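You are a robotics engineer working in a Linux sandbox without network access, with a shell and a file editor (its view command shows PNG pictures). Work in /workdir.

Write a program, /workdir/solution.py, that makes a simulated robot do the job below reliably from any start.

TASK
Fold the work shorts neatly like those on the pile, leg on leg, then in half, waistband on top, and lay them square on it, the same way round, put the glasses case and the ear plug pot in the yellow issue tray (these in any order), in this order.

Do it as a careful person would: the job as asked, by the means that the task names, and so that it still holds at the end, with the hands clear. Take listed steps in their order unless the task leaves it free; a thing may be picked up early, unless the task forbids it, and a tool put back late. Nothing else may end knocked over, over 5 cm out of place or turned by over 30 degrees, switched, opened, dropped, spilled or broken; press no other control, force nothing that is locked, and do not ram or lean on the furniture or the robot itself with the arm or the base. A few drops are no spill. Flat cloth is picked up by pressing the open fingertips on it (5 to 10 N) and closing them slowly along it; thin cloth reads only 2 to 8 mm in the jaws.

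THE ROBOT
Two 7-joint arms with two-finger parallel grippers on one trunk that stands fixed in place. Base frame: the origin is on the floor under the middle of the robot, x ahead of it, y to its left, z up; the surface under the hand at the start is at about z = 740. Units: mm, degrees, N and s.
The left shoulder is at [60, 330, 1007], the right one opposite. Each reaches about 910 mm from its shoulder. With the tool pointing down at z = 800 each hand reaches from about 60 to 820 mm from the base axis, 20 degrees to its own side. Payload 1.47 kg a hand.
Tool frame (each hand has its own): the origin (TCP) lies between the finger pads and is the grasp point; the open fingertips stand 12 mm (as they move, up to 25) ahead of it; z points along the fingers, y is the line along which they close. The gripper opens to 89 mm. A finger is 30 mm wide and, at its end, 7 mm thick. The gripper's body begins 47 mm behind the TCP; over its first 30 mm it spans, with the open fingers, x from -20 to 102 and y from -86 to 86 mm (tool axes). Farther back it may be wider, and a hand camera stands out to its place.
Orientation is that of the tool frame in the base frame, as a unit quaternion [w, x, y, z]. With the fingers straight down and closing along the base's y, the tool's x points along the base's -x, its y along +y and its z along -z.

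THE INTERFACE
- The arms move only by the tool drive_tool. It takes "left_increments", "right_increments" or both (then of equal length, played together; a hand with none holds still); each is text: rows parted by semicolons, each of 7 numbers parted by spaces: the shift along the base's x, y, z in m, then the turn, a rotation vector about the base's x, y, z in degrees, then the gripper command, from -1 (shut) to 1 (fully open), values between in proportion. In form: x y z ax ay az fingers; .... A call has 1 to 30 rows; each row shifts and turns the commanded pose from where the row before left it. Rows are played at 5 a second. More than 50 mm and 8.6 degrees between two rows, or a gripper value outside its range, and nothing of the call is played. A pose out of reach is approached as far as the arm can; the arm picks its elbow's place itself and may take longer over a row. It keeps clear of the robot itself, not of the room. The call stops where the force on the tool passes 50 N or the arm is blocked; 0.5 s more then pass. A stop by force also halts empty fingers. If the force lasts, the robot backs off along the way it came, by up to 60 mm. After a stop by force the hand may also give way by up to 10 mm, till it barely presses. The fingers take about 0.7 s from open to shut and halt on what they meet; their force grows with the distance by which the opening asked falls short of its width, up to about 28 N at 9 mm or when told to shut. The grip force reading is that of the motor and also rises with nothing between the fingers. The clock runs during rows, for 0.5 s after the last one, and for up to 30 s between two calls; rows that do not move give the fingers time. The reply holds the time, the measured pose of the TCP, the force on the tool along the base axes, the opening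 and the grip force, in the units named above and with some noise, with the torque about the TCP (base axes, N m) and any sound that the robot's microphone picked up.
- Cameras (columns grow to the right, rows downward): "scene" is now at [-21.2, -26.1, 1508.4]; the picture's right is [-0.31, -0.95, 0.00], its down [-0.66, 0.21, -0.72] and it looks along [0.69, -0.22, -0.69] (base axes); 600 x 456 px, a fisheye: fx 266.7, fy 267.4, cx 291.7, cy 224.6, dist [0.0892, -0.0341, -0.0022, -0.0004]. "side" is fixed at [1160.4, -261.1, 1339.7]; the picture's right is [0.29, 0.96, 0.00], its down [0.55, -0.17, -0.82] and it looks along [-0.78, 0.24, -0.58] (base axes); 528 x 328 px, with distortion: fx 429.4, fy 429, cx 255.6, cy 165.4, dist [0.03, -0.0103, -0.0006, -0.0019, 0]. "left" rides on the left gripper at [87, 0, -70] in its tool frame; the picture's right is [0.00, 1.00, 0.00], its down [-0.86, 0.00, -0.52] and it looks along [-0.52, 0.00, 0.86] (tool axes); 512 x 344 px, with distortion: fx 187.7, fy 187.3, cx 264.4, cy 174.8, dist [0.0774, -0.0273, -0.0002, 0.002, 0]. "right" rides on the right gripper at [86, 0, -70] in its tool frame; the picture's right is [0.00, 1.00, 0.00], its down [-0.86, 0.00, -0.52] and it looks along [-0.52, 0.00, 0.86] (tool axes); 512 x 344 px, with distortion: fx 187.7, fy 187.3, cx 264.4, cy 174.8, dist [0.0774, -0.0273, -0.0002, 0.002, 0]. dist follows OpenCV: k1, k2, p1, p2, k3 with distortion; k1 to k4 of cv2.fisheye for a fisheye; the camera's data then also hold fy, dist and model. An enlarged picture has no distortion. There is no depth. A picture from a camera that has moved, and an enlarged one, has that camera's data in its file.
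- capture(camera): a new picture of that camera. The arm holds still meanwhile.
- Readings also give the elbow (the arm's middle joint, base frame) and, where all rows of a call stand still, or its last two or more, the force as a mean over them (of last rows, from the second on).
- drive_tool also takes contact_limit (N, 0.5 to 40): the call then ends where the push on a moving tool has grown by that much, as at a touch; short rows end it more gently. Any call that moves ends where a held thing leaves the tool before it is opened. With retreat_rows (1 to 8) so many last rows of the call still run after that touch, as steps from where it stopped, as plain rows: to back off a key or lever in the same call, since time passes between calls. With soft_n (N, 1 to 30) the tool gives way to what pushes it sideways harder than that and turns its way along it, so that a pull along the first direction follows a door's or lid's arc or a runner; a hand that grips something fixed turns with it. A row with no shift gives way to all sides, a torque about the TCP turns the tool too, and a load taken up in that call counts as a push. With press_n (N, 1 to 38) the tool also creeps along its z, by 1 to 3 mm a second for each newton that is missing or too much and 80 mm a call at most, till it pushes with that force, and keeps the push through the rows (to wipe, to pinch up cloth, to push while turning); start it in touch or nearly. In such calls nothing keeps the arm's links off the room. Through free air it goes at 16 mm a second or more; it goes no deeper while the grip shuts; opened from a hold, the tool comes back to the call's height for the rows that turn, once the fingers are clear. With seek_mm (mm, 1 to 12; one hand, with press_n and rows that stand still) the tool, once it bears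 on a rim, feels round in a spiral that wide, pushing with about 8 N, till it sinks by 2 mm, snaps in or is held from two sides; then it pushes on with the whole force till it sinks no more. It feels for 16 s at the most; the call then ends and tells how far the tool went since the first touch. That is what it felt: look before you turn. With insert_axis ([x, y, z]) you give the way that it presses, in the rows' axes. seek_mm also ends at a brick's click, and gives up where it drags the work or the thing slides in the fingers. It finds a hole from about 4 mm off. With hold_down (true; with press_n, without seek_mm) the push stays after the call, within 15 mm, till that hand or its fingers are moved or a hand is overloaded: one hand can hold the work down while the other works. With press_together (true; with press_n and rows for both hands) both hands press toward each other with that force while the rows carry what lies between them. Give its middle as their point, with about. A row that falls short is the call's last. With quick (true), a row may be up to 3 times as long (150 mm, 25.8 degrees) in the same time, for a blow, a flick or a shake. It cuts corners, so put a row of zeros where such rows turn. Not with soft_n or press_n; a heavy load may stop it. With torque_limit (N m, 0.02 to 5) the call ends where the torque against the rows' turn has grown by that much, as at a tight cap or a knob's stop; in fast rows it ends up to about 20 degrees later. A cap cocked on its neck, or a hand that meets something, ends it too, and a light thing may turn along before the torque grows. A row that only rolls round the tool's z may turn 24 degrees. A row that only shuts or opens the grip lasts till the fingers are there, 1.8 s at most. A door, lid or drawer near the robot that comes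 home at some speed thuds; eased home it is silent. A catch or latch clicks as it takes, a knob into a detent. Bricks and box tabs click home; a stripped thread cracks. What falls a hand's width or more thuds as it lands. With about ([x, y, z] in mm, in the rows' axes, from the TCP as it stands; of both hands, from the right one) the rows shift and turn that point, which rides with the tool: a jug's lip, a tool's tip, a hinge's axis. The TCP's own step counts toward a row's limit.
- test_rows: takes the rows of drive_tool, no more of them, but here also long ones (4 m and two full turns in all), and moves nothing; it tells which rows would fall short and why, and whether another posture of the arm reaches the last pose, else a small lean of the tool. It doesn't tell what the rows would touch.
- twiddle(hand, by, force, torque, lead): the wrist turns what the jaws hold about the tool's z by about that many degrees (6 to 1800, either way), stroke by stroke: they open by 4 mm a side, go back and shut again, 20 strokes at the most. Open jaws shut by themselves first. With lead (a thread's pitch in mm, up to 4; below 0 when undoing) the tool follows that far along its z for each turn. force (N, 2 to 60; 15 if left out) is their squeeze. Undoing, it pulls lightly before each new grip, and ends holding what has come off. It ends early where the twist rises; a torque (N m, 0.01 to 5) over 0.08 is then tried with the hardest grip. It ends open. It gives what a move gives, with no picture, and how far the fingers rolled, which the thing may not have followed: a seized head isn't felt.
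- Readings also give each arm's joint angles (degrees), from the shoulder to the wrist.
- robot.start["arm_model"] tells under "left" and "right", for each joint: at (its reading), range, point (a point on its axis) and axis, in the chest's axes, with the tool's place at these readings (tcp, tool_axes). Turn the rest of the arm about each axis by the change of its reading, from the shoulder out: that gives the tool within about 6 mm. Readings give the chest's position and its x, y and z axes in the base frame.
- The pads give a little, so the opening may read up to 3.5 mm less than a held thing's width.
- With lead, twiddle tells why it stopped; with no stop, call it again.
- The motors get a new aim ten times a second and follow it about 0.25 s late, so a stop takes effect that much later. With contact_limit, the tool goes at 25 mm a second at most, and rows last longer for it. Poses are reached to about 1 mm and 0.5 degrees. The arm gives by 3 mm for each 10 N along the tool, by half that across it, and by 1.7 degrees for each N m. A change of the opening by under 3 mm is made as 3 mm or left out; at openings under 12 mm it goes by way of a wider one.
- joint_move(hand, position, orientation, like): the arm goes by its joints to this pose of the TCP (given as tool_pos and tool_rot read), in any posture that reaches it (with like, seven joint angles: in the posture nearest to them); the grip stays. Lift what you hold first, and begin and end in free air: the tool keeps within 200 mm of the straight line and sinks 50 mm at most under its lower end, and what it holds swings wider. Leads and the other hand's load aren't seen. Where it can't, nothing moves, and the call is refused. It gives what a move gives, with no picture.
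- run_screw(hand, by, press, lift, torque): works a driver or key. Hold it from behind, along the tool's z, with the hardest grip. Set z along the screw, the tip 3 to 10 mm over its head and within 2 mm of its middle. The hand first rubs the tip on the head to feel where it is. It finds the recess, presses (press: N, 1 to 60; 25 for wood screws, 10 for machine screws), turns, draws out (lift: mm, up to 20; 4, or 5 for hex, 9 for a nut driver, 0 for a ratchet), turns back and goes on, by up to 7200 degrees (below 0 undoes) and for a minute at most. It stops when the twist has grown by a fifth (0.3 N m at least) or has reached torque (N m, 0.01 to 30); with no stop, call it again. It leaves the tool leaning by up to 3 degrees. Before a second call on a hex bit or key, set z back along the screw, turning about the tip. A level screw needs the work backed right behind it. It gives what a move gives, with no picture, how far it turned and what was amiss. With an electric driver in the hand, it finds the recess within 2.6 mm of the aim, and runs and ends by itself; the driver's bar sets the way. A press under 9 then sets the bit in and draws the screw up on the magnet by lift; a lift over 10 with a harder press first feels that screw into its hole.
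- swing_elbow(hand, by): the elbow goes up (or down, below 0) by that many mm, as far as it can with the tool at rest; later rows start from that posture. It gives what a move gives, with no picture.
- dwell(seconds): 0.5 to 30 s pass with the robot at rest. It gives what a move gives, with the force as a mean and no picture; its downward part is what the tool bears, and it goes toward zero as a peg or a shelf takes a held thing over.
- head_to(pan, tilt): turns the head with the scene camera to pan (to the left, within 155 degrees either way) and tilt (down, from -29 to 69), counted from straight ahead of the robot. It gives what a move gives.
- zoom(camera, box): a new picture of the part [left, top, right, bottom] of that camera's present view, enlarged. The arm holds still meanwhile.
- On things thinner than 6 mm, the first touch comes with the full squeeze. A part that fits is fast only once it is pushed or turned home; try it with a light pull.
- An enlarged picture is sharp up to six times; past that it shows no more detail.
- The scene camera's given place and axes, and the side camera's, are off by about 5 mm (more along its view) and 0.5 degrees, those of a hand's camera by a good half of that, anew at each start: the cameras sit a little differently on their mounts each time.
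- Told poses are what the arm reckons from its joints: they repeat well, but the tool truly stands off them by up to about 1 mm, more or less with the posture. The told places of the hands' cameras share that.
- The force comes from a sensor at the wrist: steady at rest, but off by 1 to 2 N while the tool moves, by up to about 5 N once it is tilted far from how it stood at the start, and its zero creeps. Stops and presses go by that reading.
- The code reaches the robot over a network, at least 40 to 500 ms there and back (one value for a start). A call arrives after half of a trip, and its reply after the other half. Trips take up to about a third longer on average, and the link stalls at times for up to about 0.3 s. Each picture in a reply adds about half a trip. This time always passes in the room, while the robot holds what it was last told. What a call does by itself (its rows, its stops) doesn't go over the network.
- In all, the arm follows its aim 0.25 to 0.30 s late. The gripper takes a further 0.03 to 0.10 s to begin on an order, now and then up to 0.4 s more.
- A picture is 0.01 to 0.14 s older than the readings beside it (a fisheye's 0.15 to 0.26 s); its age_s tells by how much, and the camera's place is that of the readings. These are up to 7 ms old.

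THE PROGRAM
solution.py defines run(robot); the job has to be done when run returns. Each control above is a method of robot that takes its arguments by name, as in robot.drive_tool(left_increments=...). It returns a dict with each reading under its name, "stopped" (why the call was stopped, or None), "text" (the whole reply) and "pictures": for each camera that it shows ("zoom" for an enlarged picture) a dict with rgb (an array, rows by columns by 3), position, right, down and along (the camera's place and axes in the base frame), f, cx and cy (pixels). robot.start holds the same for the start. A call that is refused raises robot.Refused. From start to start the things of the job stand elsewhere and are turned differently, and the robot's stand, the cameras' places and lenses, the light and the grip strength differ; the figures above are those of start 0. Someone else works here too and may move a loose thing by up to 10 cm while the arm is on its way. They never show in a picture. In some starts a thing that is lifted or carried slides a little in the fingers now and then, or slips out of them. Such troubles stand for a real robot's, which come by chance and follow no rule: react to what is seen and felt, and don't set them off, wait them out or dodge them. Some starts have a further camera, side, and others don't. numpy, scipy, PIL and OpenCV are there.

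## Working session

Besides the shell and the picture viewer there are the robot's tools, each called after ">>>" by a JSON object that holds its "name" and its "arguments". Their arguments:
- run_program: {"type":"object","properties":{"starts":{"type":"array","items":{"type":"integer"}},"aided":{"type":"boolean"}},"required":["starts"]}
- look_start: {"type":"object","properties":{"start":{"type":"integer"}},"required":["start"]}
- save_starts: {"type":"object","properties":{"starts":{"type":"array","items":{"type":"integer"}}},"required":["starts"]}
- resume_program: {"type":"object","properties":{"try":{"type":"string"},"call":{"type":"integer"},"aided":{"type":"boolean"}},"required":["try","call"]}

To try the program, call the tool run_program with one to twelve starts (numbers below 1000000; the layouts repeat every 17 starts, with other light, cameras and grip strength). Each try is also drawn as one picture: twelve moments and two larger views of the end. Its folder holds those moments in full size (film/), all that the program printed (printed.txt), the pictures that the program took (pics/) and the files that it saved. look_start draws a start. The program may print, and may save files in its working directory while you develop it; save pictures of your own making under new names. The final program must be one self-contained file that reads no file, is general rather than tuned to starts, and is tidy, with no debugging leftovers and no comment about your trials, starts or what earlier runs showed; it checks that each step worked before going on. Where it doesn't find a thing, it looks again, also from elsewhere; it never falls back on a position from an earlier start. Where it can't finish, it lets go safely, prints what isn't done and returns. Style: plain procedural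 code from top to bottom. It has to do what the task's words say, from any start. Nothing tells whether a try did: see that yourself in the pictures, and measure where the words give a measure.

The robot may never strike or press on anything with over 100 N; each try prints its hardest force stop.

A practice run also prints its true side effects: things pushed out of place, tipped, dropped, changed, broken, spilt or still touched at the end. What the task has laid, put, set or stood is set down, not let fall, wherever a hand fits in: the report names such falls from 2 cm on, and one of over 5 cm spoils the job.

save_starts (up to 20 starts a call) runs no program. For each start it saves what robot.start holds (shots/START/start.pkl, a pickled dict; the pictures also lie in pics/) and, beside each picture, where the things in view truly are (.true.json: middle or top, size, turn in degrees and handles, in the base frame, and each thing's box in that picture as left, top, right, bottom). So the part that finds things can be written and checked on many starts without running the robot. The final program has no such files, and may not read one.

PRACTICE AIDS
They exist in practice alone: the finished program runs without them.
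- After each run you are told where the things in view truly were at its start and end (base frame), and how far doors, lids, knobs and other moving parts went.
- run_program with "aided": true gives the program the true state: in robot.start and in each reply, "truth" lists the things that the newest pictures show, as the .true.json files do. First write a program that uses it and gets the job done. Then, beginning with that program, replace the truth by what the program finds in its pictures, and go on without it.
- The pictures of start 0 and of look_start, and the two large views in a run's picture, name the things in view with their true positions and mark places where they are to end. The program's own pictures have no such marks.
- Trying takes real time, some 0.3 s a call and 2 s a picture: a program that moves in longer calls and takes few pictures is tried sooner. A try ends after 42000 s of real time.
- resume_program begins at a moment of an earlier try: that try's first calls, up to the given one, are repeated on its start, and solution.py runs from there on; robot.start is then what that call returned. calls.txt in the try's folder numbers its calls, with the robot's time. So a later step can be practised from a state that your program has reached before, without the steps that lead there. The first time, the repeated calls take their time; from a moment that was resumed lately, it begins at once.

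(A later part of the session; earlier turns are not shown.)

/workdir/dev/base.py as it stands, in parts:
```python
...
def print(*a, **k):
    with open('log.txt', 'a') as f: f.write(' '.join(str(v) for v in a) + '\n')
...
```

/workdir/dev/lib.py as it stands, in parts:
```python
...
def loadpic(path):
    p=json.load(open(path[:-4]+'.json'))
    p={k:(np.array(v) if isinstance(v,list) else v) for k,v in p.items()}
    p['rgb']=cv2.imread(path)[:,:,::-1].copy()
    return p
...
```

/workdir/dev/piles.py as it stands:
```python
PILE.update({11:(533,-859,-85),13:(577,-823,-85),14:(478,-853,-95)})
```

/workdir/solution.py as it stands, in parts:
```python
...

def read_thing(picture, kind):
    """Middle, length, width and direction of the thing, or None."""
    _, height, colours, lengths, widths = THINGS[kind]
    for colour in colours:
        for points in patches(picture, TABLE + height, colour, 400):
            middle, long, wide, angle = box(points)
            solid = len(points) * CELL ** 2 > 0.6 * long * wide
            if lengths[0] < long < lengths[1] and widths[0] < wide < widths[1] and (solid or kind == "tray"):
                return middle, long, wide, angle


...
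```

>>> {"name": "run_program", "arguments": {"starts": [129,130,131,132,133,134,135,136,137,138,139,140]}}

```text
start 129: the program ran to its end; ended at 219 s after 113 calls; force stops 0; side effects: none; picture: runs/025_start129/film.png
truly, at the start (base frame, mm): blue work shorts middle [638.0, -305.0, 743.0], its own corners (two of the hem, then the upper outer ends) [[400.0, 12.0, 747.0], [400.0, -622.0, 746.0], [879.0, -503.0, 747.0], [879.0, -111.0, 751.0]], the middle of its top edge [880.0, -305.0, 742.0], 100% lying open; glasses case middle [485.0, 85.0, 756.0], turned 178.0 degrees; yellow issue tray top [690.0, 115.0, 744.0], turned 0.0 degrees; ear plug pot middle [473.0, 209.0, 756.0], turned 113.0 degrees; issue tray middle [690.0, 115.0, 760.0], turned 0.0 degrees
truly, at the end (base frame, mm): blue work shorts middle [678.0, -765.0, 781.0], its own corners (two of the hem, then the upper outer ends) [[728.0, -953.0, 781.0], [725.0, -937.0, 773.0], [829.0, -831.0, 786.0], [840.0, -813.0, 776.0]], the middle of its top edge [839.0, -637.0, 794.0], 32% lying open; glasses case middle [691.0, 95.0, 760.0], turned -90.0 degrees; yellow issue tray top [690.0, 115.0, 744.0], turned 0.0 degrees; ear plug pot middle [733.0, 148.0, 760.0], turned 46.0 degrees; issue tray middle [690.0, 115.0, 760.0], turned 0.0 degrees
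Done: the shorts lie folded on the pile, and the pot and the case are in the tray.

start 130: the program ran to its end; ended at 244 s after 108 calls; force stops 0; side effects: none; picture: runs/025_start130/film.png
truly, at the start (base frame, mm): blue work shorts middle [538.0, -355.0, 743.0], its own corners (two of the hem, then the upper outer ends) [[300.0, -38.0, 747.0], [300.0, -672.0, 746.0], [780.0, -553.0, 747.0], [779.0, -160.0, 751.0]], the middle of its top edge [780.0, -355.0, 742.0], 100% lying open; glasses case middle [420.0, 77.0, 756.0], turned 160.0 degrees; yellow issue tray top [590.0, 65.0, 744.0], turned 0.0 degrees; ear plug pot middle [311.0, 57.0, 756.0], turned 149.0 degrees; issue tray middle [590.0, 65.0, 760.0], turned 0.0 degrees
truly, at the end (base frame, mm): blue work shorts middle [511.0, -840.0, 781.0], its own corners (two of the hem, then the upper outer ends) [[597.0, -1003.0, 781.0], [590.0, -1005.0, 773.0], [670.0, -880.0, 789.0], [671.0, -868.0, 778.0]], the middle of its top edge [647.0, -686.0, 789.0], 31% lying open; glasses case middle [592.0, 43.0, 760.0], turned -90.0 degrees; yellow issue tray top [590.0, 64.0, 744.0], turned 0.0 degrees; ear plug pot middle [632.0, 99.0, 760.0], turned 106.0 degrees; issue tray middle [590.0, 64.0, 760.0], turned 0.0 degrees; folded work shorts middle [533.0, -859.0, 764.0], turned -85.0 degrees; folded work shorts middle [516.0, -871.0, 748.0], turned -88.0 degrees
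Done: the shorts lie folded on the pile, and the pot and the case are in the tray.

start 131: the program ran to its end; ended at 250 s after 115 calls; force stops 0; side effects: none; picture: runs/025_start131/film.png
truly, at the start (base frame, mm): blue work shorts middle [638.0, -355.0, 743.0], its own corners (two of the hem, then the upper outer ends) [[400.0, -38.0, 747.0], [400.0, -672.0, 746.0], [879.0, -553.0, 747.0], [879.0, -161.0, 751.0]], the middle of its top edge [880.0, -355.0, 742.0], 100% lying open; glasses case middle [476.0, 131.0, 756.0], turned -34.0 degrees; yellow issue tray top [690.0, 65.0, 744.0], turned 0.0 degrees; ear plug pot middle [389.0, 11.0, 756.0], turned 172.0 degrees; issue tray middle [690.0, 65.0, 760.0], turned 0.0 degrees
truly, at the end (base frame, mm): blue work shorts middle [599.0, -851.0, 781.0], its own corners (two of the hem, then the upper outer ends) [[637.0, -1025.0, 784.0], [633.0, -1022.0, 773.0], [742.0, -934.0, 795.0], [749.0, -930.0, 774.0]], the middle of its top edge [782.0, -748.0, 783.0], 32% lying open; glasses case middle [689.0, 46.0, 760.0], turned -90.0 degrees; yellow issue tray top [690.0, 65.0, 744.0], turned 0.0 degrees; ear plug pot middle [730.0, 96.0, 760.0], turned 126.0 degrees; issue tray middle [690.0, 65.0, 760.0], turned 0.0 degrees
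Done: the shorts lie folded on the pile, and the pot and the case are in the tray.

start 132: the program ran to its end; ended at 236 s after 107 calls; force stops 0; side effects: none; picture: runs/025_start132/film.png
truly, at the start (base frame, mm): blue work shorts middle [588.0, -305.0, 743.0], its own corners (two of the hem, then the upper outer ends) [[350.0, 12.0, 747.0], [350.0, -622.0, 746.0], [829.0, -503.0, 747.0], [829.0, -111.0, 751.0]], the middle of its top edge [830.0, -305.0, 742.0], 100% lying open; glasses case middle [398.0, 236.0, 756.0], turned 175.0 degrees; yellow issue tray top [640.0, 115.0, 744.0], turned 0.0 degrees; ear plug pot middle [351.0, 86.0, 756.0], turned 24.0 degrees; issue tray middle [640.0, 115.0, 760.0], turned 0.0 degrees
truly, at the end (base frame, mm): blue work shorts middle [558.0, -802.0, 781.0], its own corners (two of the hem, then the upper outer ends) [[650.0, -970.0, 784.0], [637.0, -966.0, 773.0], [717.0, -841.0, 789.0], [717.0, -827.0, 776.0]], the middle of its top edge [691.0, -648.0, 792.0], 31% lying open; glasses case middle [640.0, 96.0, 760.0], turned -90.0 degrees; yellow issue tray top [640.0, 115.0, 744.0], turned 0.0 degrees; ear plug pot middle [683.0, 148.0, 760.0], turned -27.0 degrees; issue tray middle [640.0, 115.0, 760.0], turned 0.0 degrees; folded work shorts middle [577.0, -823.0, 764.0], turned -85.0 degrees; folded work shorts middle [560.0, -835.0, 748.0], turned -88.0 degrees
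Done: the shorts lie folded on the pile, and the pot and the case are in the tray.

start 133: the program ran to its end; ended at 265 s after 108 calls; force stops 0; side effects: none; picture: runs/025_start133/film.png
truly, at the start (base frame, mm): blue work shorts middle [488.0, -355.0, 743.0], its own corners (two of the hem, then the upper outer ends) [[250.0, -38.0, 747.0], [250.0, -672.0, 746.0], [729.0, -553.0, 747.0], [729.0, -161.0, 751.0]], the middle of its top edge [730.0, -355.0, 742.0], 100% lying open; glasses case middle [377.0, 141.0, 756.0], turned 179.0 degrees; yellow issue tray top [540.0, 65.0, 744.0], turned 0.0 degrees; ear plug pot middle [286.0, 70.0, 756.0], turned 35.0 degrees; issue tray middle [540.0, 65.0, 760.0], turned 0.0 degrees
truly, at the end (base frame, mm): blue work shorts middle [470.0, -834.0, 781.0], its own corners (two of the hem, then the upper outer ends) [[528.0, -1011.0, 773.0], [512.0, -1002.0, 773.0], [617.0, -914.0, 788.0], [620.0, -900.0, 775.0]], the middle of its top edge [639.0, -720.0, 791.0], 31% lying open; glasses case middle [541.0, 42.0, 760.0], turned -90.0 degrees; yellow issue tray top [540.0, 63.0, 744.0], turned 0.0 degrees; ear plug pot middle [584.0, 96.0, 760.0], turned -6.0 degrees; issue tray middle [540.0, 63.0, 760.0], turned 0.0 degrees; folded work shorts middle [478.0, -853.0, 764.0], turned -95.0 degrees; folded work shorts middle [459.0, -858.0, 748.0], turned -98.0 degrees
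Done: the shorts lie folded on the pile, and the pot and the case are in the tray.

start 134: the program ran to its end; ended at 220 s after 107 calls; force stops 0; side effects: none; picture: runs/025_start134/film.png
truly, at the start (base frame, mm): blue work shorts middle [588.0, -255.0, 743.0], its own corners (two of the hem, then the upper outer ends) [[350.0, 62.0, 747.0], [350.0, -572.0, 746.0], [829.0, -453.0, 747.0], [829.0, -61.0, 751.0]], the middle of its top edge [830.0, -255.0, 742.0], 100% lying open; glasses case middle [410.0, 281.0, 756.0], turned 171.0 degrees; yellow issue tray top [640.0, 165.0, 744.0], turned 0.0 degrees; ear plug pot middle [360.0, 150.0, 756.0], turned 110.0 degrees; issue tray middle [640.0, 165.0, 760.0], turned 0.0 degrees
truly, at the end (base frame, mm): blue work shorts middle [520.0, -742.0, 781.0], its own corners (two of the hem, then the upper outer ends) [[620.0, -900.0, 782.0], [602.0, -900.0, 774.0], [682.0, -780.0, 790.0], [683.0, -769.0, 776.0]], the middle of its top edge [653.0, -587.0, 790.0], 31% lying open; glasses case middle [639.0, 146.0, 760.0], turned 90.0 degrees; yellow issue tray top [640.0, 165.0, 744.0], turned 0.0 degrees; ear plug pot middle [683.0, 199.0, 760.0], turned 52.0 degrees; issue tray middle [640.0, 165.0, 760.0], turned 0.0 degrees; folded work shorts middle [540.0, -757.0, 764.0], turned -82.0 degrees; folded work shorts middle [524.0, -767.0, 748.0], turned -85.0 degrees
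Done: the shorts lie folded on the pile, and the pot and the case are in the tray.

start 135: the program ran to its end; ended at 219 s after 107 calls; force stops 0; side effects: none; picture: runs/025_start135/film.png
truly, at the start (base frame, mm): blue work shorts middle [538.0, -205.0, 743.0], its own corners (two of the hem, then the upper outer ends) [[300.0, 112.0, 747.0], [300.0, -522.0, 746.0], [779.0, -403.0, 747.0], [779.0, -11.0, 751.0]], the middle of its top edge [780.0, -205.0, 742.0], 100% lying open; glasses case middle [448.0, 216.0, 756.0], turned 0.0 degrees; yellow issue tray top [590.0, 215.0, 744.0], turned 0.0 degrees; ear plug pot middle [352.0, 221.0, 756.0], turned -66.0 degrees; issue tray middle [590.0, 215.0, 760.0], turned 0.0 degrees
truly, at the end (base frame, mm): blue work shorts middle [453.0, -723.0, 781.0], its own corners (two of the hem, then the upper outer ends) [[530.0, -897.0, 782.0], [516.0, -890.0, 773.0], [607.0, -781.0, 791.0], [609.0, -766.0, 776.0]], the middle of its top edge [604.0, -586.0, 791.0], 31% lying open; glasses case middle [590.0, 190.0, 760.0], turned 90.0 degrees; yellow issue tray top [590.0, 210.0, 744.0], turned 0.0 degrees; ear plug pot middle [632.0, 243.0, 760.0], turned -135.0 degrees; issue tray middle [590.0, 210.0, 760.0], turned 0.0 degrees; folded work shorts middle [469.0, -743.0, 764.0], turned -90.0 degrees; folded work shorts middle [450.0, -755.0, 748.0], turned -93.0 degrees
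Done: the shorts lie folded on the pile, and the pot and the case are in the tray.

start 136: the program ran to its end; ended at 225 s after 109 calls; force stops 0; side effects: none; picture: runs/025_start136/film.png
truly, at the start (base frame, mm): blue work shorts middle [638.0, -305.0, 743.0], its own corners (two of the hem, then the upper outer ends) [[400.0, 12.0, 747.0], [400.0, -622.0, 746.0], [879.0, -503.0, 747.0], [879.0, -111.0, 751.0]], the middle of its top edge [880.0, -305.0, 742.0], 100% lying open; glasses case middle [502.0, 221.0, 756.0], turned -55.0 degrees; yellow issue tray top [690.0, 115.0, 744.0], turned 0.0 degrees; ear plug pot middle [519.0, 112.0, 756.0], turned -174.0 degrees; issue tray middle [690.0, 115.0, 760.0], turned 0.0 degrees
truly, at the end (base frame, mm): blue work shorts middle [558.0, -801.0, 781.0], its own corners (two of the hem, then the upper outer ends) [[629.0, -973.0, 782.0], [621.0, -974.0, 774.0], [712.0, -852.0, 793.0], [714.0, -843.0, 777.0]], the middle of its top edge [710.0, -660.0, 787.0], 31% lying open; glasses case middle [689.0, 95.0, 760.0], turned -90.0 degrees; yellow issue tray top [690.0, 115.0, 744.0], turned 0.0 degrees; ear plug pot middle [733.0, 147.0, 760.0], turned 122.0 degrees; issue tray middle [690.0, 115.0, 760.0], turned 0.0 degrees; folded work shorts middle [580.0, -823.0, 764.0], turned -90.0 degrees; folded work shorts middle [561.0, -837.0, 748.0], turned -92.0 degrees
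Done: the shorts lie folded on the pile, and the pot and the case are in the tray.

start 137: the program ran to its end; ended at 228 s after 107 calls; force stops 0; side effects: none; picture: runs/025_start137/film.png
truly, at the start (base frame, mm): blue work shorts middle [488.0, -155.0, 743.0], its own corners (two of the hem, then the upper outer ends) [[250.0, 162.0, 747.0], [250.0, -472.0, 746.0], [729.0, -353.0, 747.0], [729.0, 39.0, 751.0]], the middle of its top edge [730.0, -155.0, 742.0], 100% lying open; glasses case middle [344.0, 396.0, 756.0], turned 7.0 degrees; yellow issue tray top [540.0, 265.0, 744.0], turned 0.0 degrees; ear plug pot middle [352.0, 194.0, 756.0], turned 43.0 degrees; issue tray middle [540.0, 265.0, 760.0], turned 0.0 degrees
truly, at the end (base frame, mm): blue work shorts middle [441.0, -634.0, 781.0], its own corners (two of the hem, then the upper outer ends) [[530.0, -796.0, 783.0], [515.0, -799.0, 774.0], [599.0, -684.0, 787.0], [599.0, -667.0, 776.0]], the middle of its top edge [584.0, -492.0, 796.0], 32% lying open; glasses case middle [541.0, 246.0, 760.0], turned -90.0 degrees; yellow issue tray top [540.0, 265.0, 744.0], turned 0.0 degrees; ear plug pot middle [582.0, 299.0, 760.0], turned -21.0 degrees; issue tray middle [540.0, 265.0, 760.0], turned 0.0 degrees; folded work shorts middle [460.0, -652.0, 764.0], turned -86.0 degrees; folded work shorts middle [443.0, -664.0, 748.0], turned -88.0 degrees
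Done: the shorts lie folded on the pile, and the pot and the case are in the tray.

start 138: the program ran to its end; ended at 214 s after 108 calls; force stops 0; side effects: none; picture: runs/025_start138/film.png
truly, at the start (base frame, mm): blue work shorts middle [588.0, -205.0, 743.0], its own corners (two of the hem, then the upper outer ends) [[350.0, 112.0, 747.0], [350.0, -522.0, 746.0], [829.0, -403.0, 747.0], [829.0, -11.0, 751.0]], the middle of its top edge [830.0, -205.0, 742.0], 100% lying open; glasses case middle [447.0, 172.0, 756.0], turned 64.0 degrees; yellow issue tray top [640.0, 215.0, 744.0], turned 0.0 degrees; ear plug pot middle [429.0, 270.0, 756.0], turned 2.0 degrees; issue tray middle [640.0, 215.0, 760.0], turned 0.0 degrees
truly, at the end (base frame, mm): blue work shorts middle [507.0, -706.0, 781.0], its own corners (two of the hem, then the upper outer ends) [[583.0, -874.0, 782.0], [567.0, -870.0, 774.0], [661.0, -770.0, 789.0], [664.0, -758.0, 775.0]], the middle of its top edge [665.0, -575.0, 788.0], 31% lying open; glasses case middle [638.0, 195.0, 760.0], turned 90.0 degrees; yellow issue tray top [640.0, 215.0, 744.0], turned 0.0 degrees; ear plug pot middle [682.0, 247.0, 760.0], turned 71.0 degrees; issue tray middle [640.0, 215.0, 760.0], turned 0.0 degrees; folded work shorts middle [520.0, -724.0, 764.0], turned -92.0 degrees; folded work shorts middle [500.0, -734.0, 748.0], turned -95.0 degrees
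Done: the shorts lie folded on the pile, and the pot and the case are in the tray.

start 139: the program ran to its end; ended at 236 s after 119 calls; force stops 0; side effects: none; picture: runs/025_start139/film.png
truly, at the start (base frame, mm): blue work shorts middle [538.0, -305.0, 743.0], its own corners (two of the hem, then the upper outer ends) [[300.0, 12.0, 747.0], [300.0, -622.0, 746.0], [779.0, -503.0, 747.0], [779.0, -111.0, 751.0]], the middle of its top edge [780.0, -305.0, 742.0], 100% lying open; glasses case middle [352.0, 166.0, 756.0], turned -5.0 degrees; yellow issue tray top [590.0, 115.0, 744.0], turned 0.0 degrees; ear plug pot middle [426.0, 120.0, 756.0], turned -66.0 degrees; issue tray middle [590.0, 115.0, 760.0], turned 0.0 degrees
truly, at the end (base frame, mm): blue work shorts middle [537.0, -773.0, 781.0], its own corners (two of the hem, then the upper outer ends) [[630.0, -928.0, 775.0], [606.0, -944.0, 774.0], [692.0, -830.0, 785.0], [693.0, -810.0, 777.0]], the middle of its top edge [680.0, -637.0, 797.0], 32% lying open; glasses case middle [592.0, 98.0, 760.0], turned 90.0 degrees; yellow issue tray top [590.0, 115.0, 744.0], turned 0.0 degrees; ear plug pot middle [633.0, 151.0, 760.0], turned -124.0 degrees; issue tray middle [590.0, 115.0, 760.0], turned 0.0 degrees; folded work shorts middle [554.0, -798.0, 764.0], turned -88.0 degrees; folded work shorts middle [535.0, -813.0, 748.0], turned -91.0 degrees
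Done: the shorts lie folded on the pile, and the pot and the case are in the tray.

start 140: the program ran to its end; ended at 239 s after 107 calls; force stops 0; side effects: none; picture: runs/025_start140/film.png
truly, at the start (base frame, mm): blue work shorts middle [638.0, -255.0, 743.0], its own corners (two of the hem, then the upper outer ends) [[400.0, 62.0, 747.0], [400.0, -572.0, 746.0], [879.0, -453.0, 747.0], [879.0, -61.0, 751.0]], the middle of its top edge [880.0, -255.0, 742.0], 100% lying open; glasses case middle [528.0, 270.0, 756.0], turned 175.0 degrees; yellow issue tray top [690.0, 165.0, 744.0], turned 0.0 degrees; ear plug pot middle [526.0, 147.0, 756.0], turned -111.0 degrees; issue tray middle [690.0, 165.0, 760.0], turned 0.0 degrees
truly, at the end (base frame, mm): blue work shorts middle [584.0, -732.0, 781.0], its own corners (two of the hem, then the upper outer ends) [[653.0, -907.0, 785.0], [642.0, -904.0, 773.0], [736.0, -794.0, 788.0], [738.0, -780.0, 776.0]], the middle of its top edge [740.0, -601.0, 793.0], 31% lying open; glasses case middle [691.0, 146.0, 760.0], turned -90.0 degrees; yellow issue tray top [690.0, 165.0, 744.0], turned 0.0 degrees; ear plug pot middle [732.0, 196.0, 760.0], turned -140.0 degrees; issue tray middle [690.0, 165.0, 760.0], turned 0.0 degrees
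Done: the shorts lie folded on the pile, and the pot and the case are in the tray.
```

```bash
cd /workdir; cmp solution.py dev/sol_b0.py && cmp solution.py runs/025_start137/solution.py && echo same; python3 dev/final.py 025 129 130 131 132 133 134 135 136 137 138 139 140; cp pics/a.png pics/f025.png
python3 - <<'E'
import numpy as np
D={130:((533,-859,-85),(511,-840),(597,-1003),(590,-1005),(670,-880),(671,-868),(647,-686)),
132:((577,-823,-85),(558,-802),(650,-970),(637,-966),(717,-841),(717,-827),(691,-648)),
133:((478,-853,-95),(470,-834),(528,-1011),(512,-1002),(617,-914),(620,-900),(639,-720)),
134:((540,-757,-82),(520,-742),(620,-900),(602,-900),(682,-780),(683,-769),(653,-587)),
135:((469,-743,-90),(453,-723),(530,-897),(516,-890),(607,-781),(609,-766),(604,-586)),
136:((580,-823,-90),(558,-801),(629,-973),(621,-974),(712,-852),(714,-843),(710,-660)),
137:((460,-652,-86),(441,-634),(530,-796),(515,-799),(599,-684),(599,-667),(584,-492)),
138:((520,-724,-92),(507,-706),(583,-874),(567,-870),(661,-770),(664,-758),(665,-575)),
139:((554,-798,-88),(537,-773),(630,-928),(606,-944),(692,-830),(693,-810),(680,-637))}
for s,(p,*q) in D.items():
    a=np.radians(p[2]+90); M=np.array([[np.cos(a),np.sin(a)],[-np.sin(a),np.cos(a)]]); q=np.rint((np.array(q)-p[:2])@M.T).astype(int)
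    print(s,'mid',q[0],'hems',q[1],q[2],'waist',q[3],q[4],'neck',q[5],'| right %+d left %+d far %+d width %+d'%(-min(q[1,1],q[2,1])-158.5,q[5,1]-158.5,max(q[3:,0])-139,q[5,1]-min(q[1,1],q[2,1])-317))
E
python3 - <<'E'
import cv2,glob,numpy as np
ims=[]
for s in range(129,141):
    f=sorted(glob.glob(f'/workdir/runs/025_start{s}/pics/*left.png'))[-1]
    a=cv2.imread(f); a=cv2.resize(a,(400,269)); cv2.putText(a,str(s),(4,18),0,.6,(0,0,255),2); ims.append(a)
cv2.imwrite('/workdir/pics/t025.png',np.vstack([np.hstack(ims[i:i+4]) for i in range(0,12,4)]))
for s in range(129,141):
    print(s,' '.join(f.split('/')[-1][:-4].replace('_left','L').replace('_right','R').replace('_scene','S').replace('_side','D') for f in sorted(glob.glob(f'/workdir/runs/025_start{s}/pics/*.png')) if '/000_' not in f))
E
```

```text
same
129 off the nominal edges (+ = outward): far +6 left -0 near +3 right +1 seen corner err [0. 0.] ang 0.0
130 off the nominal edges (+ = outward): far -5 left +6 near +2 right -14 seen corner err [2. 1.] ang -0.5
131 off the nominal edges (+ = outward): far +7 left -11 near +2 right -4 seen corner err [0. 0.] ang 0.0
132 off the nominal edges (+ = outward): far -1 left +8 near -1 right -11 seen corner err [2. 1.] ang -0.1
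133 off the nominal edges (+ = outward): far +6 left -3 near -1 right -14 seen corner err [0. 2.] ang -0.2
134 off the nominal edges (+ = outward): far -3 left -2 near +3 right -15 seen corner err [-2.  4.] ang -0.1
135 off the nominal edges (+ = outward): far +0 left +0 near +0 right -12 seen corner err [2. 2.] ang -0.0
136 off the nominal edges (+ = outward): far -7 left +8 near +5 right -14 seen corner err [1. 2.] ang 0.0
137 off the nominal edges (+ = outward): far -2 left -2 near +2 right -12 seen corner err [1. 2.] ang 0.2
138 off the nominal edges (+ = outward): far +6 left -3 near -3 right -12 seen corner err [3. 1.] ang 0.1
139 off the nominal edges (+ = outward): far -1 left +5 near +0 right -17 seen corner err [3. 1.] ang -0.5
140 off the nominal edges (+ = outward): far -3 left +5 near +5 right -10 seen corner err [0. 0.] ang 0.0
130 mid [-20  21] hems [  51 -149] [  44 -150] waist [135 -33] [137 -21] neck [129 162] | right -8 left +3 far -2 width -5
132 mid [-17  23] hems [  60 -153] [  47 -148] waist [138 -30] [139 -16] neck [129 164] | right -5 left +5 far +0 width +0
133 mid [-10  18] hems [  64 -153] [  47 -145] waist [144 -49] [146 -34] neck [149 147] | right -5 left -11 far +10 width -17
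134 mid [-18  18] hems [  59 -153] [  41 -150] waist [137 -43] [140 -32] neck [136 153] | right -5 left -5 far +1 width -11
135 mid [-16  20] hems [  61 -154] [  47 -147] waist [138 -38] [140 -23] neck [135 157] | right -4 left -1 far +1 width -6
136 mid [-22  22] hems [  49 -150] [  41 -151] waist [132 -29] [134 -20] neck [130 163] | right -7 left +4 far -5 width -3
137 mid [-18  19] hems [  60 -149] [  45 -150] waist [136 -42] [138 -25] neck [135 151] | right -8 left -7 far -1 width -16
138 mid [-14  18] hems [  68 -148] [  52 -144] waist [143 -41] [145 -29] neck [140 154] | right -10 left -4 far +6 width -15
139 mid [-16  26] hems [  71 -133] [  47 -148] waist [137 -37] [138 -17] neck [132 157] | right -10 left -1 far -1 width -12
129 005S 008R 014L 016L 032L 037R 052R 059R 064R 074R 082L 090R 095S 097L 099L 102L 104L 106L 108L 119L 121L 123L 125L 128L 138L 140L
130 005S 008R 013L 016L 033L 038R 053R 060R 065R 076R 084L 092R 097S 099L 101L 104L 114L 117L 119L 121L 123L 134L 136L
131 005S 008R 014L 016L 033L 038R 053R 060R 065R 077R 085L 093R 098S 100L 102L 105L 115L 118L 120L 122L 124L 127L 129L 131L 141L 144L
132 005S 009R 014L 016L 032L 037R 053R 059R 064R 075R 083L 091R 096S 098L 100L 103L 113L 116L 118L 120L 122L 133L 135L
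133 005S 008R 013L 016L 033L 038R 053R 060R 065R 076R 084L 092R 097S 099L 101L 104L 114L 117L 119L 121L 123L 134L 136L
134 005S 008R 013L 016L 031L 036R 052R 058R 063R 073R 081L 089R 094S 096L 098L 101L 111L 114L 116L 118L 120L 131L 133L
135 005S 008R 014L 016L 032L 036R 052R 058R 063R 074R 082L 090R 095S 097L 099L 102L 112L 115L 117L 119L 121L 132L 134L
136 005S 009R 014L 016L 033L 038R 054R 060R 065R 077R 085L 093R 098S 100L 102L 105L 115L 118L 120L 122L 124L 135L 137L
137 005S 008R 013L 016L 032L 037R 052R 059R 064R 074R 082L 090R 095S 097L 099L 101L 113L 115L 117L 119L 121L 132L 134L
138 005S 008R 013L 016L 031L 036R 051R 058R 063R 075R 083L 091R 096S 098L 100L 102L 114L 116L 118L 120L 122L 133L 135L
139 005S 008R 014L 016L 032L 037R 052R 059R 064R 074R 082L 090R 095S 097L 099L 101L 112L 114L 116L 119L 121L 130L 132L 135L 145L 147L
140 005S 008R 014L 016L 032L 037R 052R 059R 064R 075R 083L 091R 096S 098L 100L 103L 113L 116L 118L 120L 122L 133L 135L
```

View /workdir/runs/025_start137/film.png

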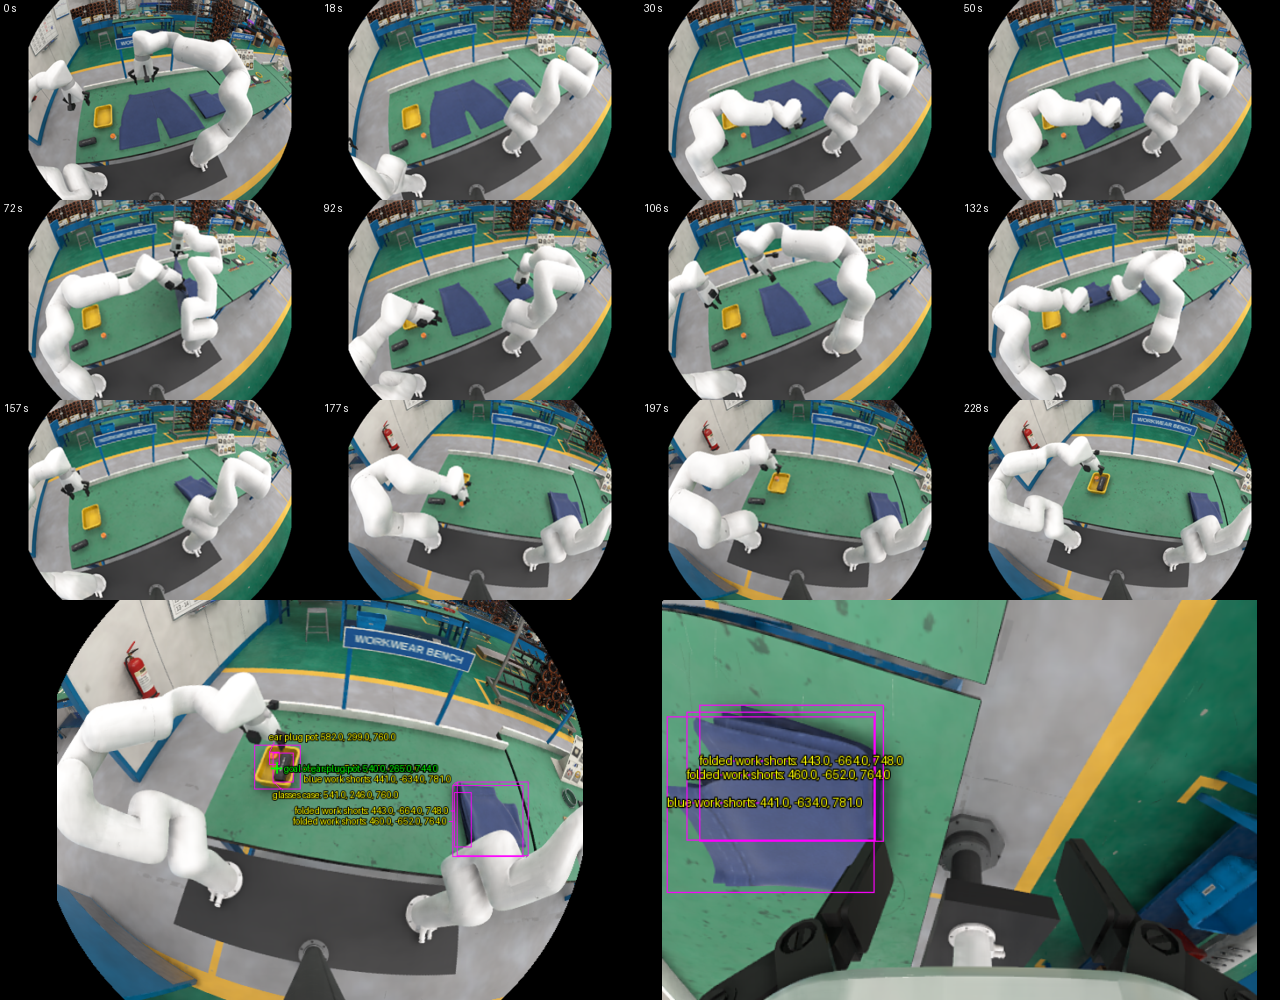

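View /workdir/pics/f025.png

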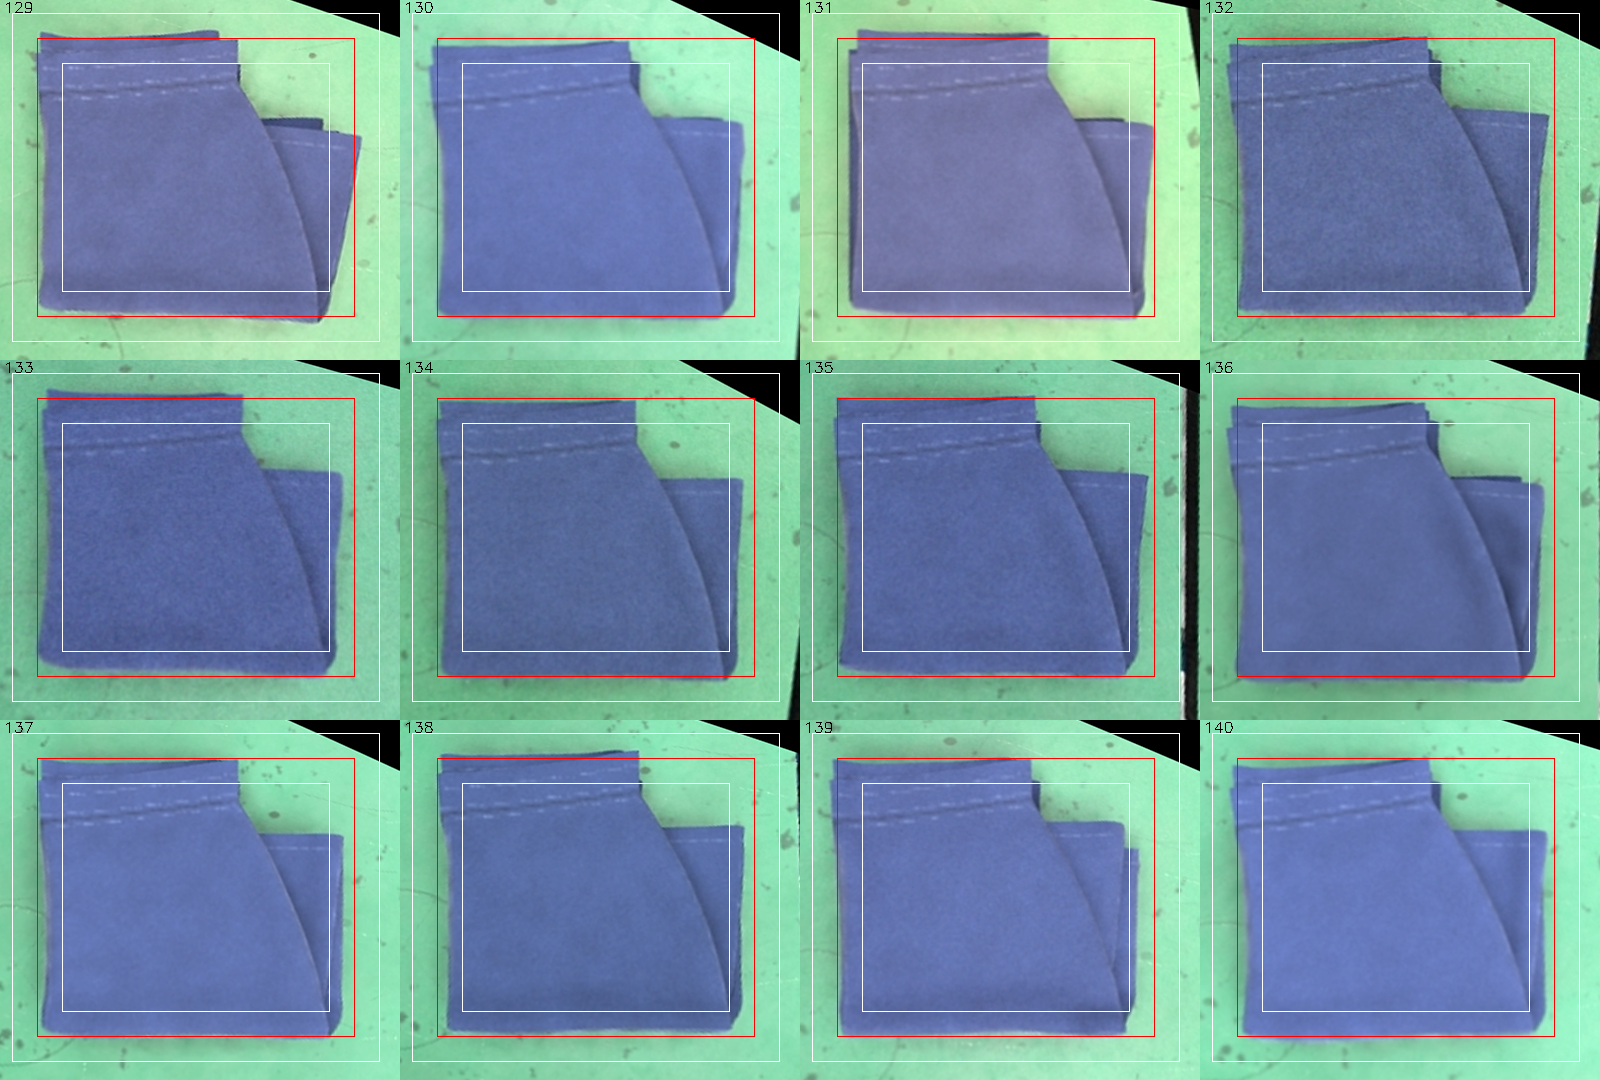

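View /workdir/pics/t025.png

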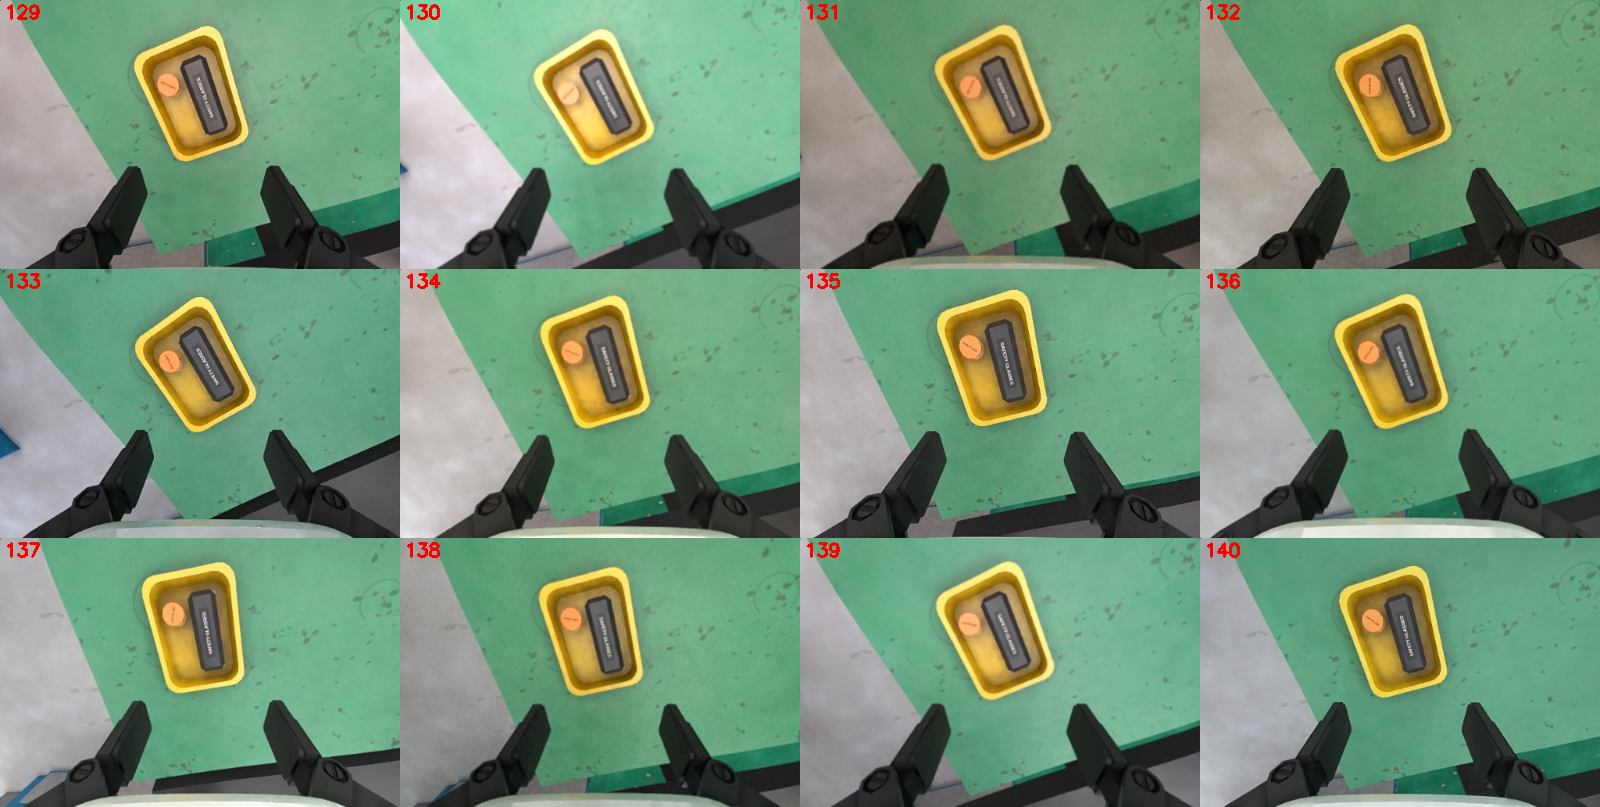

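```bash
cd /workdir && python3 - <<'E'
import cv2,numpy as np,sys
sys.path.insert(0,'dev'); from lib import loadpic
import runpy; ns=runpy.run_path('solution.py')
rows=[]
for s,kind,names in((129,'pot',['099','102','106','108']),(131,'case',['122','124','129','131']),(139,'case',['119','121','132','135'])):
    ims=[]
    for n in names:
        f=f'runs/025_start{s}/pics/{n}_left.png'; p=loadpic(f); t=ns['read_thing'](p,kind)
        print(s,n,kind,None if t is None else (np.rint(t[0]),round(t[1]),round(t[2]),round(t[3])))
        a=cv2.resize(cv2.imread(f),(400,269)); cv2.putText(a,f'{s} {n}',(4,18),0,.6,(0,0,255),2); ims.append(a)
    rows.append(np.hstack(ims))
cv2.imwrite('pics/x025.png',np.vstack(rows))
E
sed -n '92,119p' runs/025_start139/calls.txt | tr '\n' ';'
```

```text
129 099 pot (array([475., 211.]), 40, 40, -90)
129 102 pot (array([456., 186.]), 42, 42, -90)
129 106 pot (array([416., 142.]), 42, 40, -45)
129 108 pot (array([417., 142.]), 43, 42, -45)
131 122 case (array([480., 132.]), 135, 51, 56)
131 124 case (array([474.,  79.]), 140, 49, 56)
131 129 case (array([477.,  67.]), 136, 53, 55)
131 131 case (array([316.,  73.]), 138, 84, 10)
139 119 case (array([354., 166.]), 137, 51, 84)
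139 121 case (array([351., 161.]), 142, 50, 84)
139 132 case (array([352., 165.]), 137, 51, 85)
139 135 case (array([350., 161.]), 142, 50, 85)
92 192.8 s capture;93 194.9 s drive_tool;94 195.0 s capture;95 198.2 s drive_tool;96 198.3 s capture;97 199.4 s drive_tool;98 202.2 s drive_tool;99 204.2 s drive_tool;100 205.9 s drive_tool;101 207.3 s drive_tool;102 209.1 s drive_tool;103 211.4 s drive_tool;104 211.5 s capture;105 213.6 s drive_tool;106 213.7 s capture;107 217.0 s drive_tool;108 217.1 s capture;109 218.2 s drive_tool;110 221.0 s drive_tool;111 223.1 s drive_tool;112 226.7 s drive_tool;113 229.9 s drive_tool;114 231.2 s drive_tool;115 233.0 s drive_tool;116 234.5 s drive_tool;117 234.6 s capture;118 235.9 s drive_tool;119 236.0 s capture;
```

View /workdir/pics/x025.png

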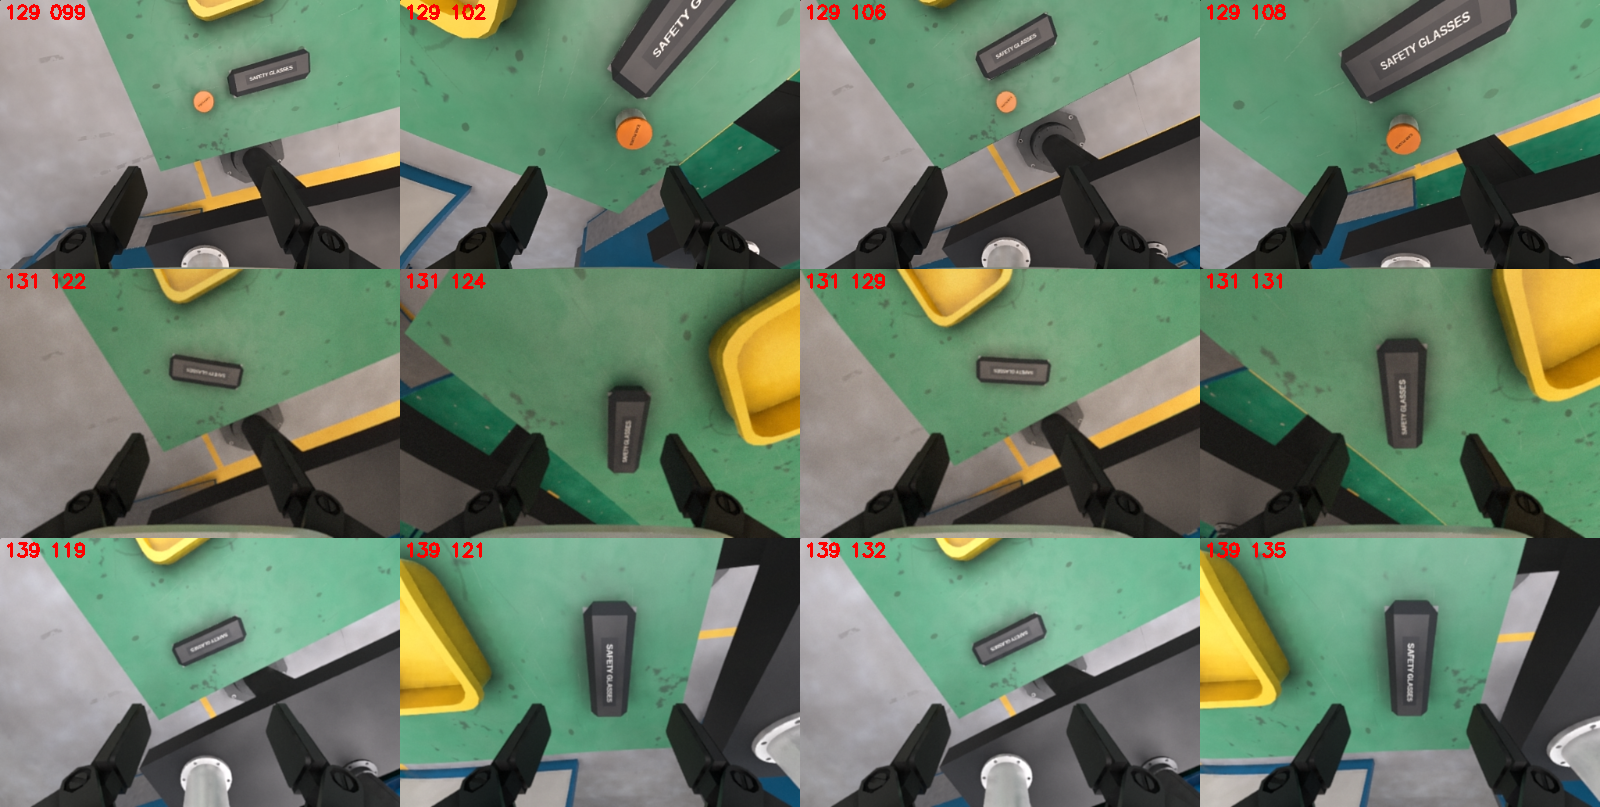

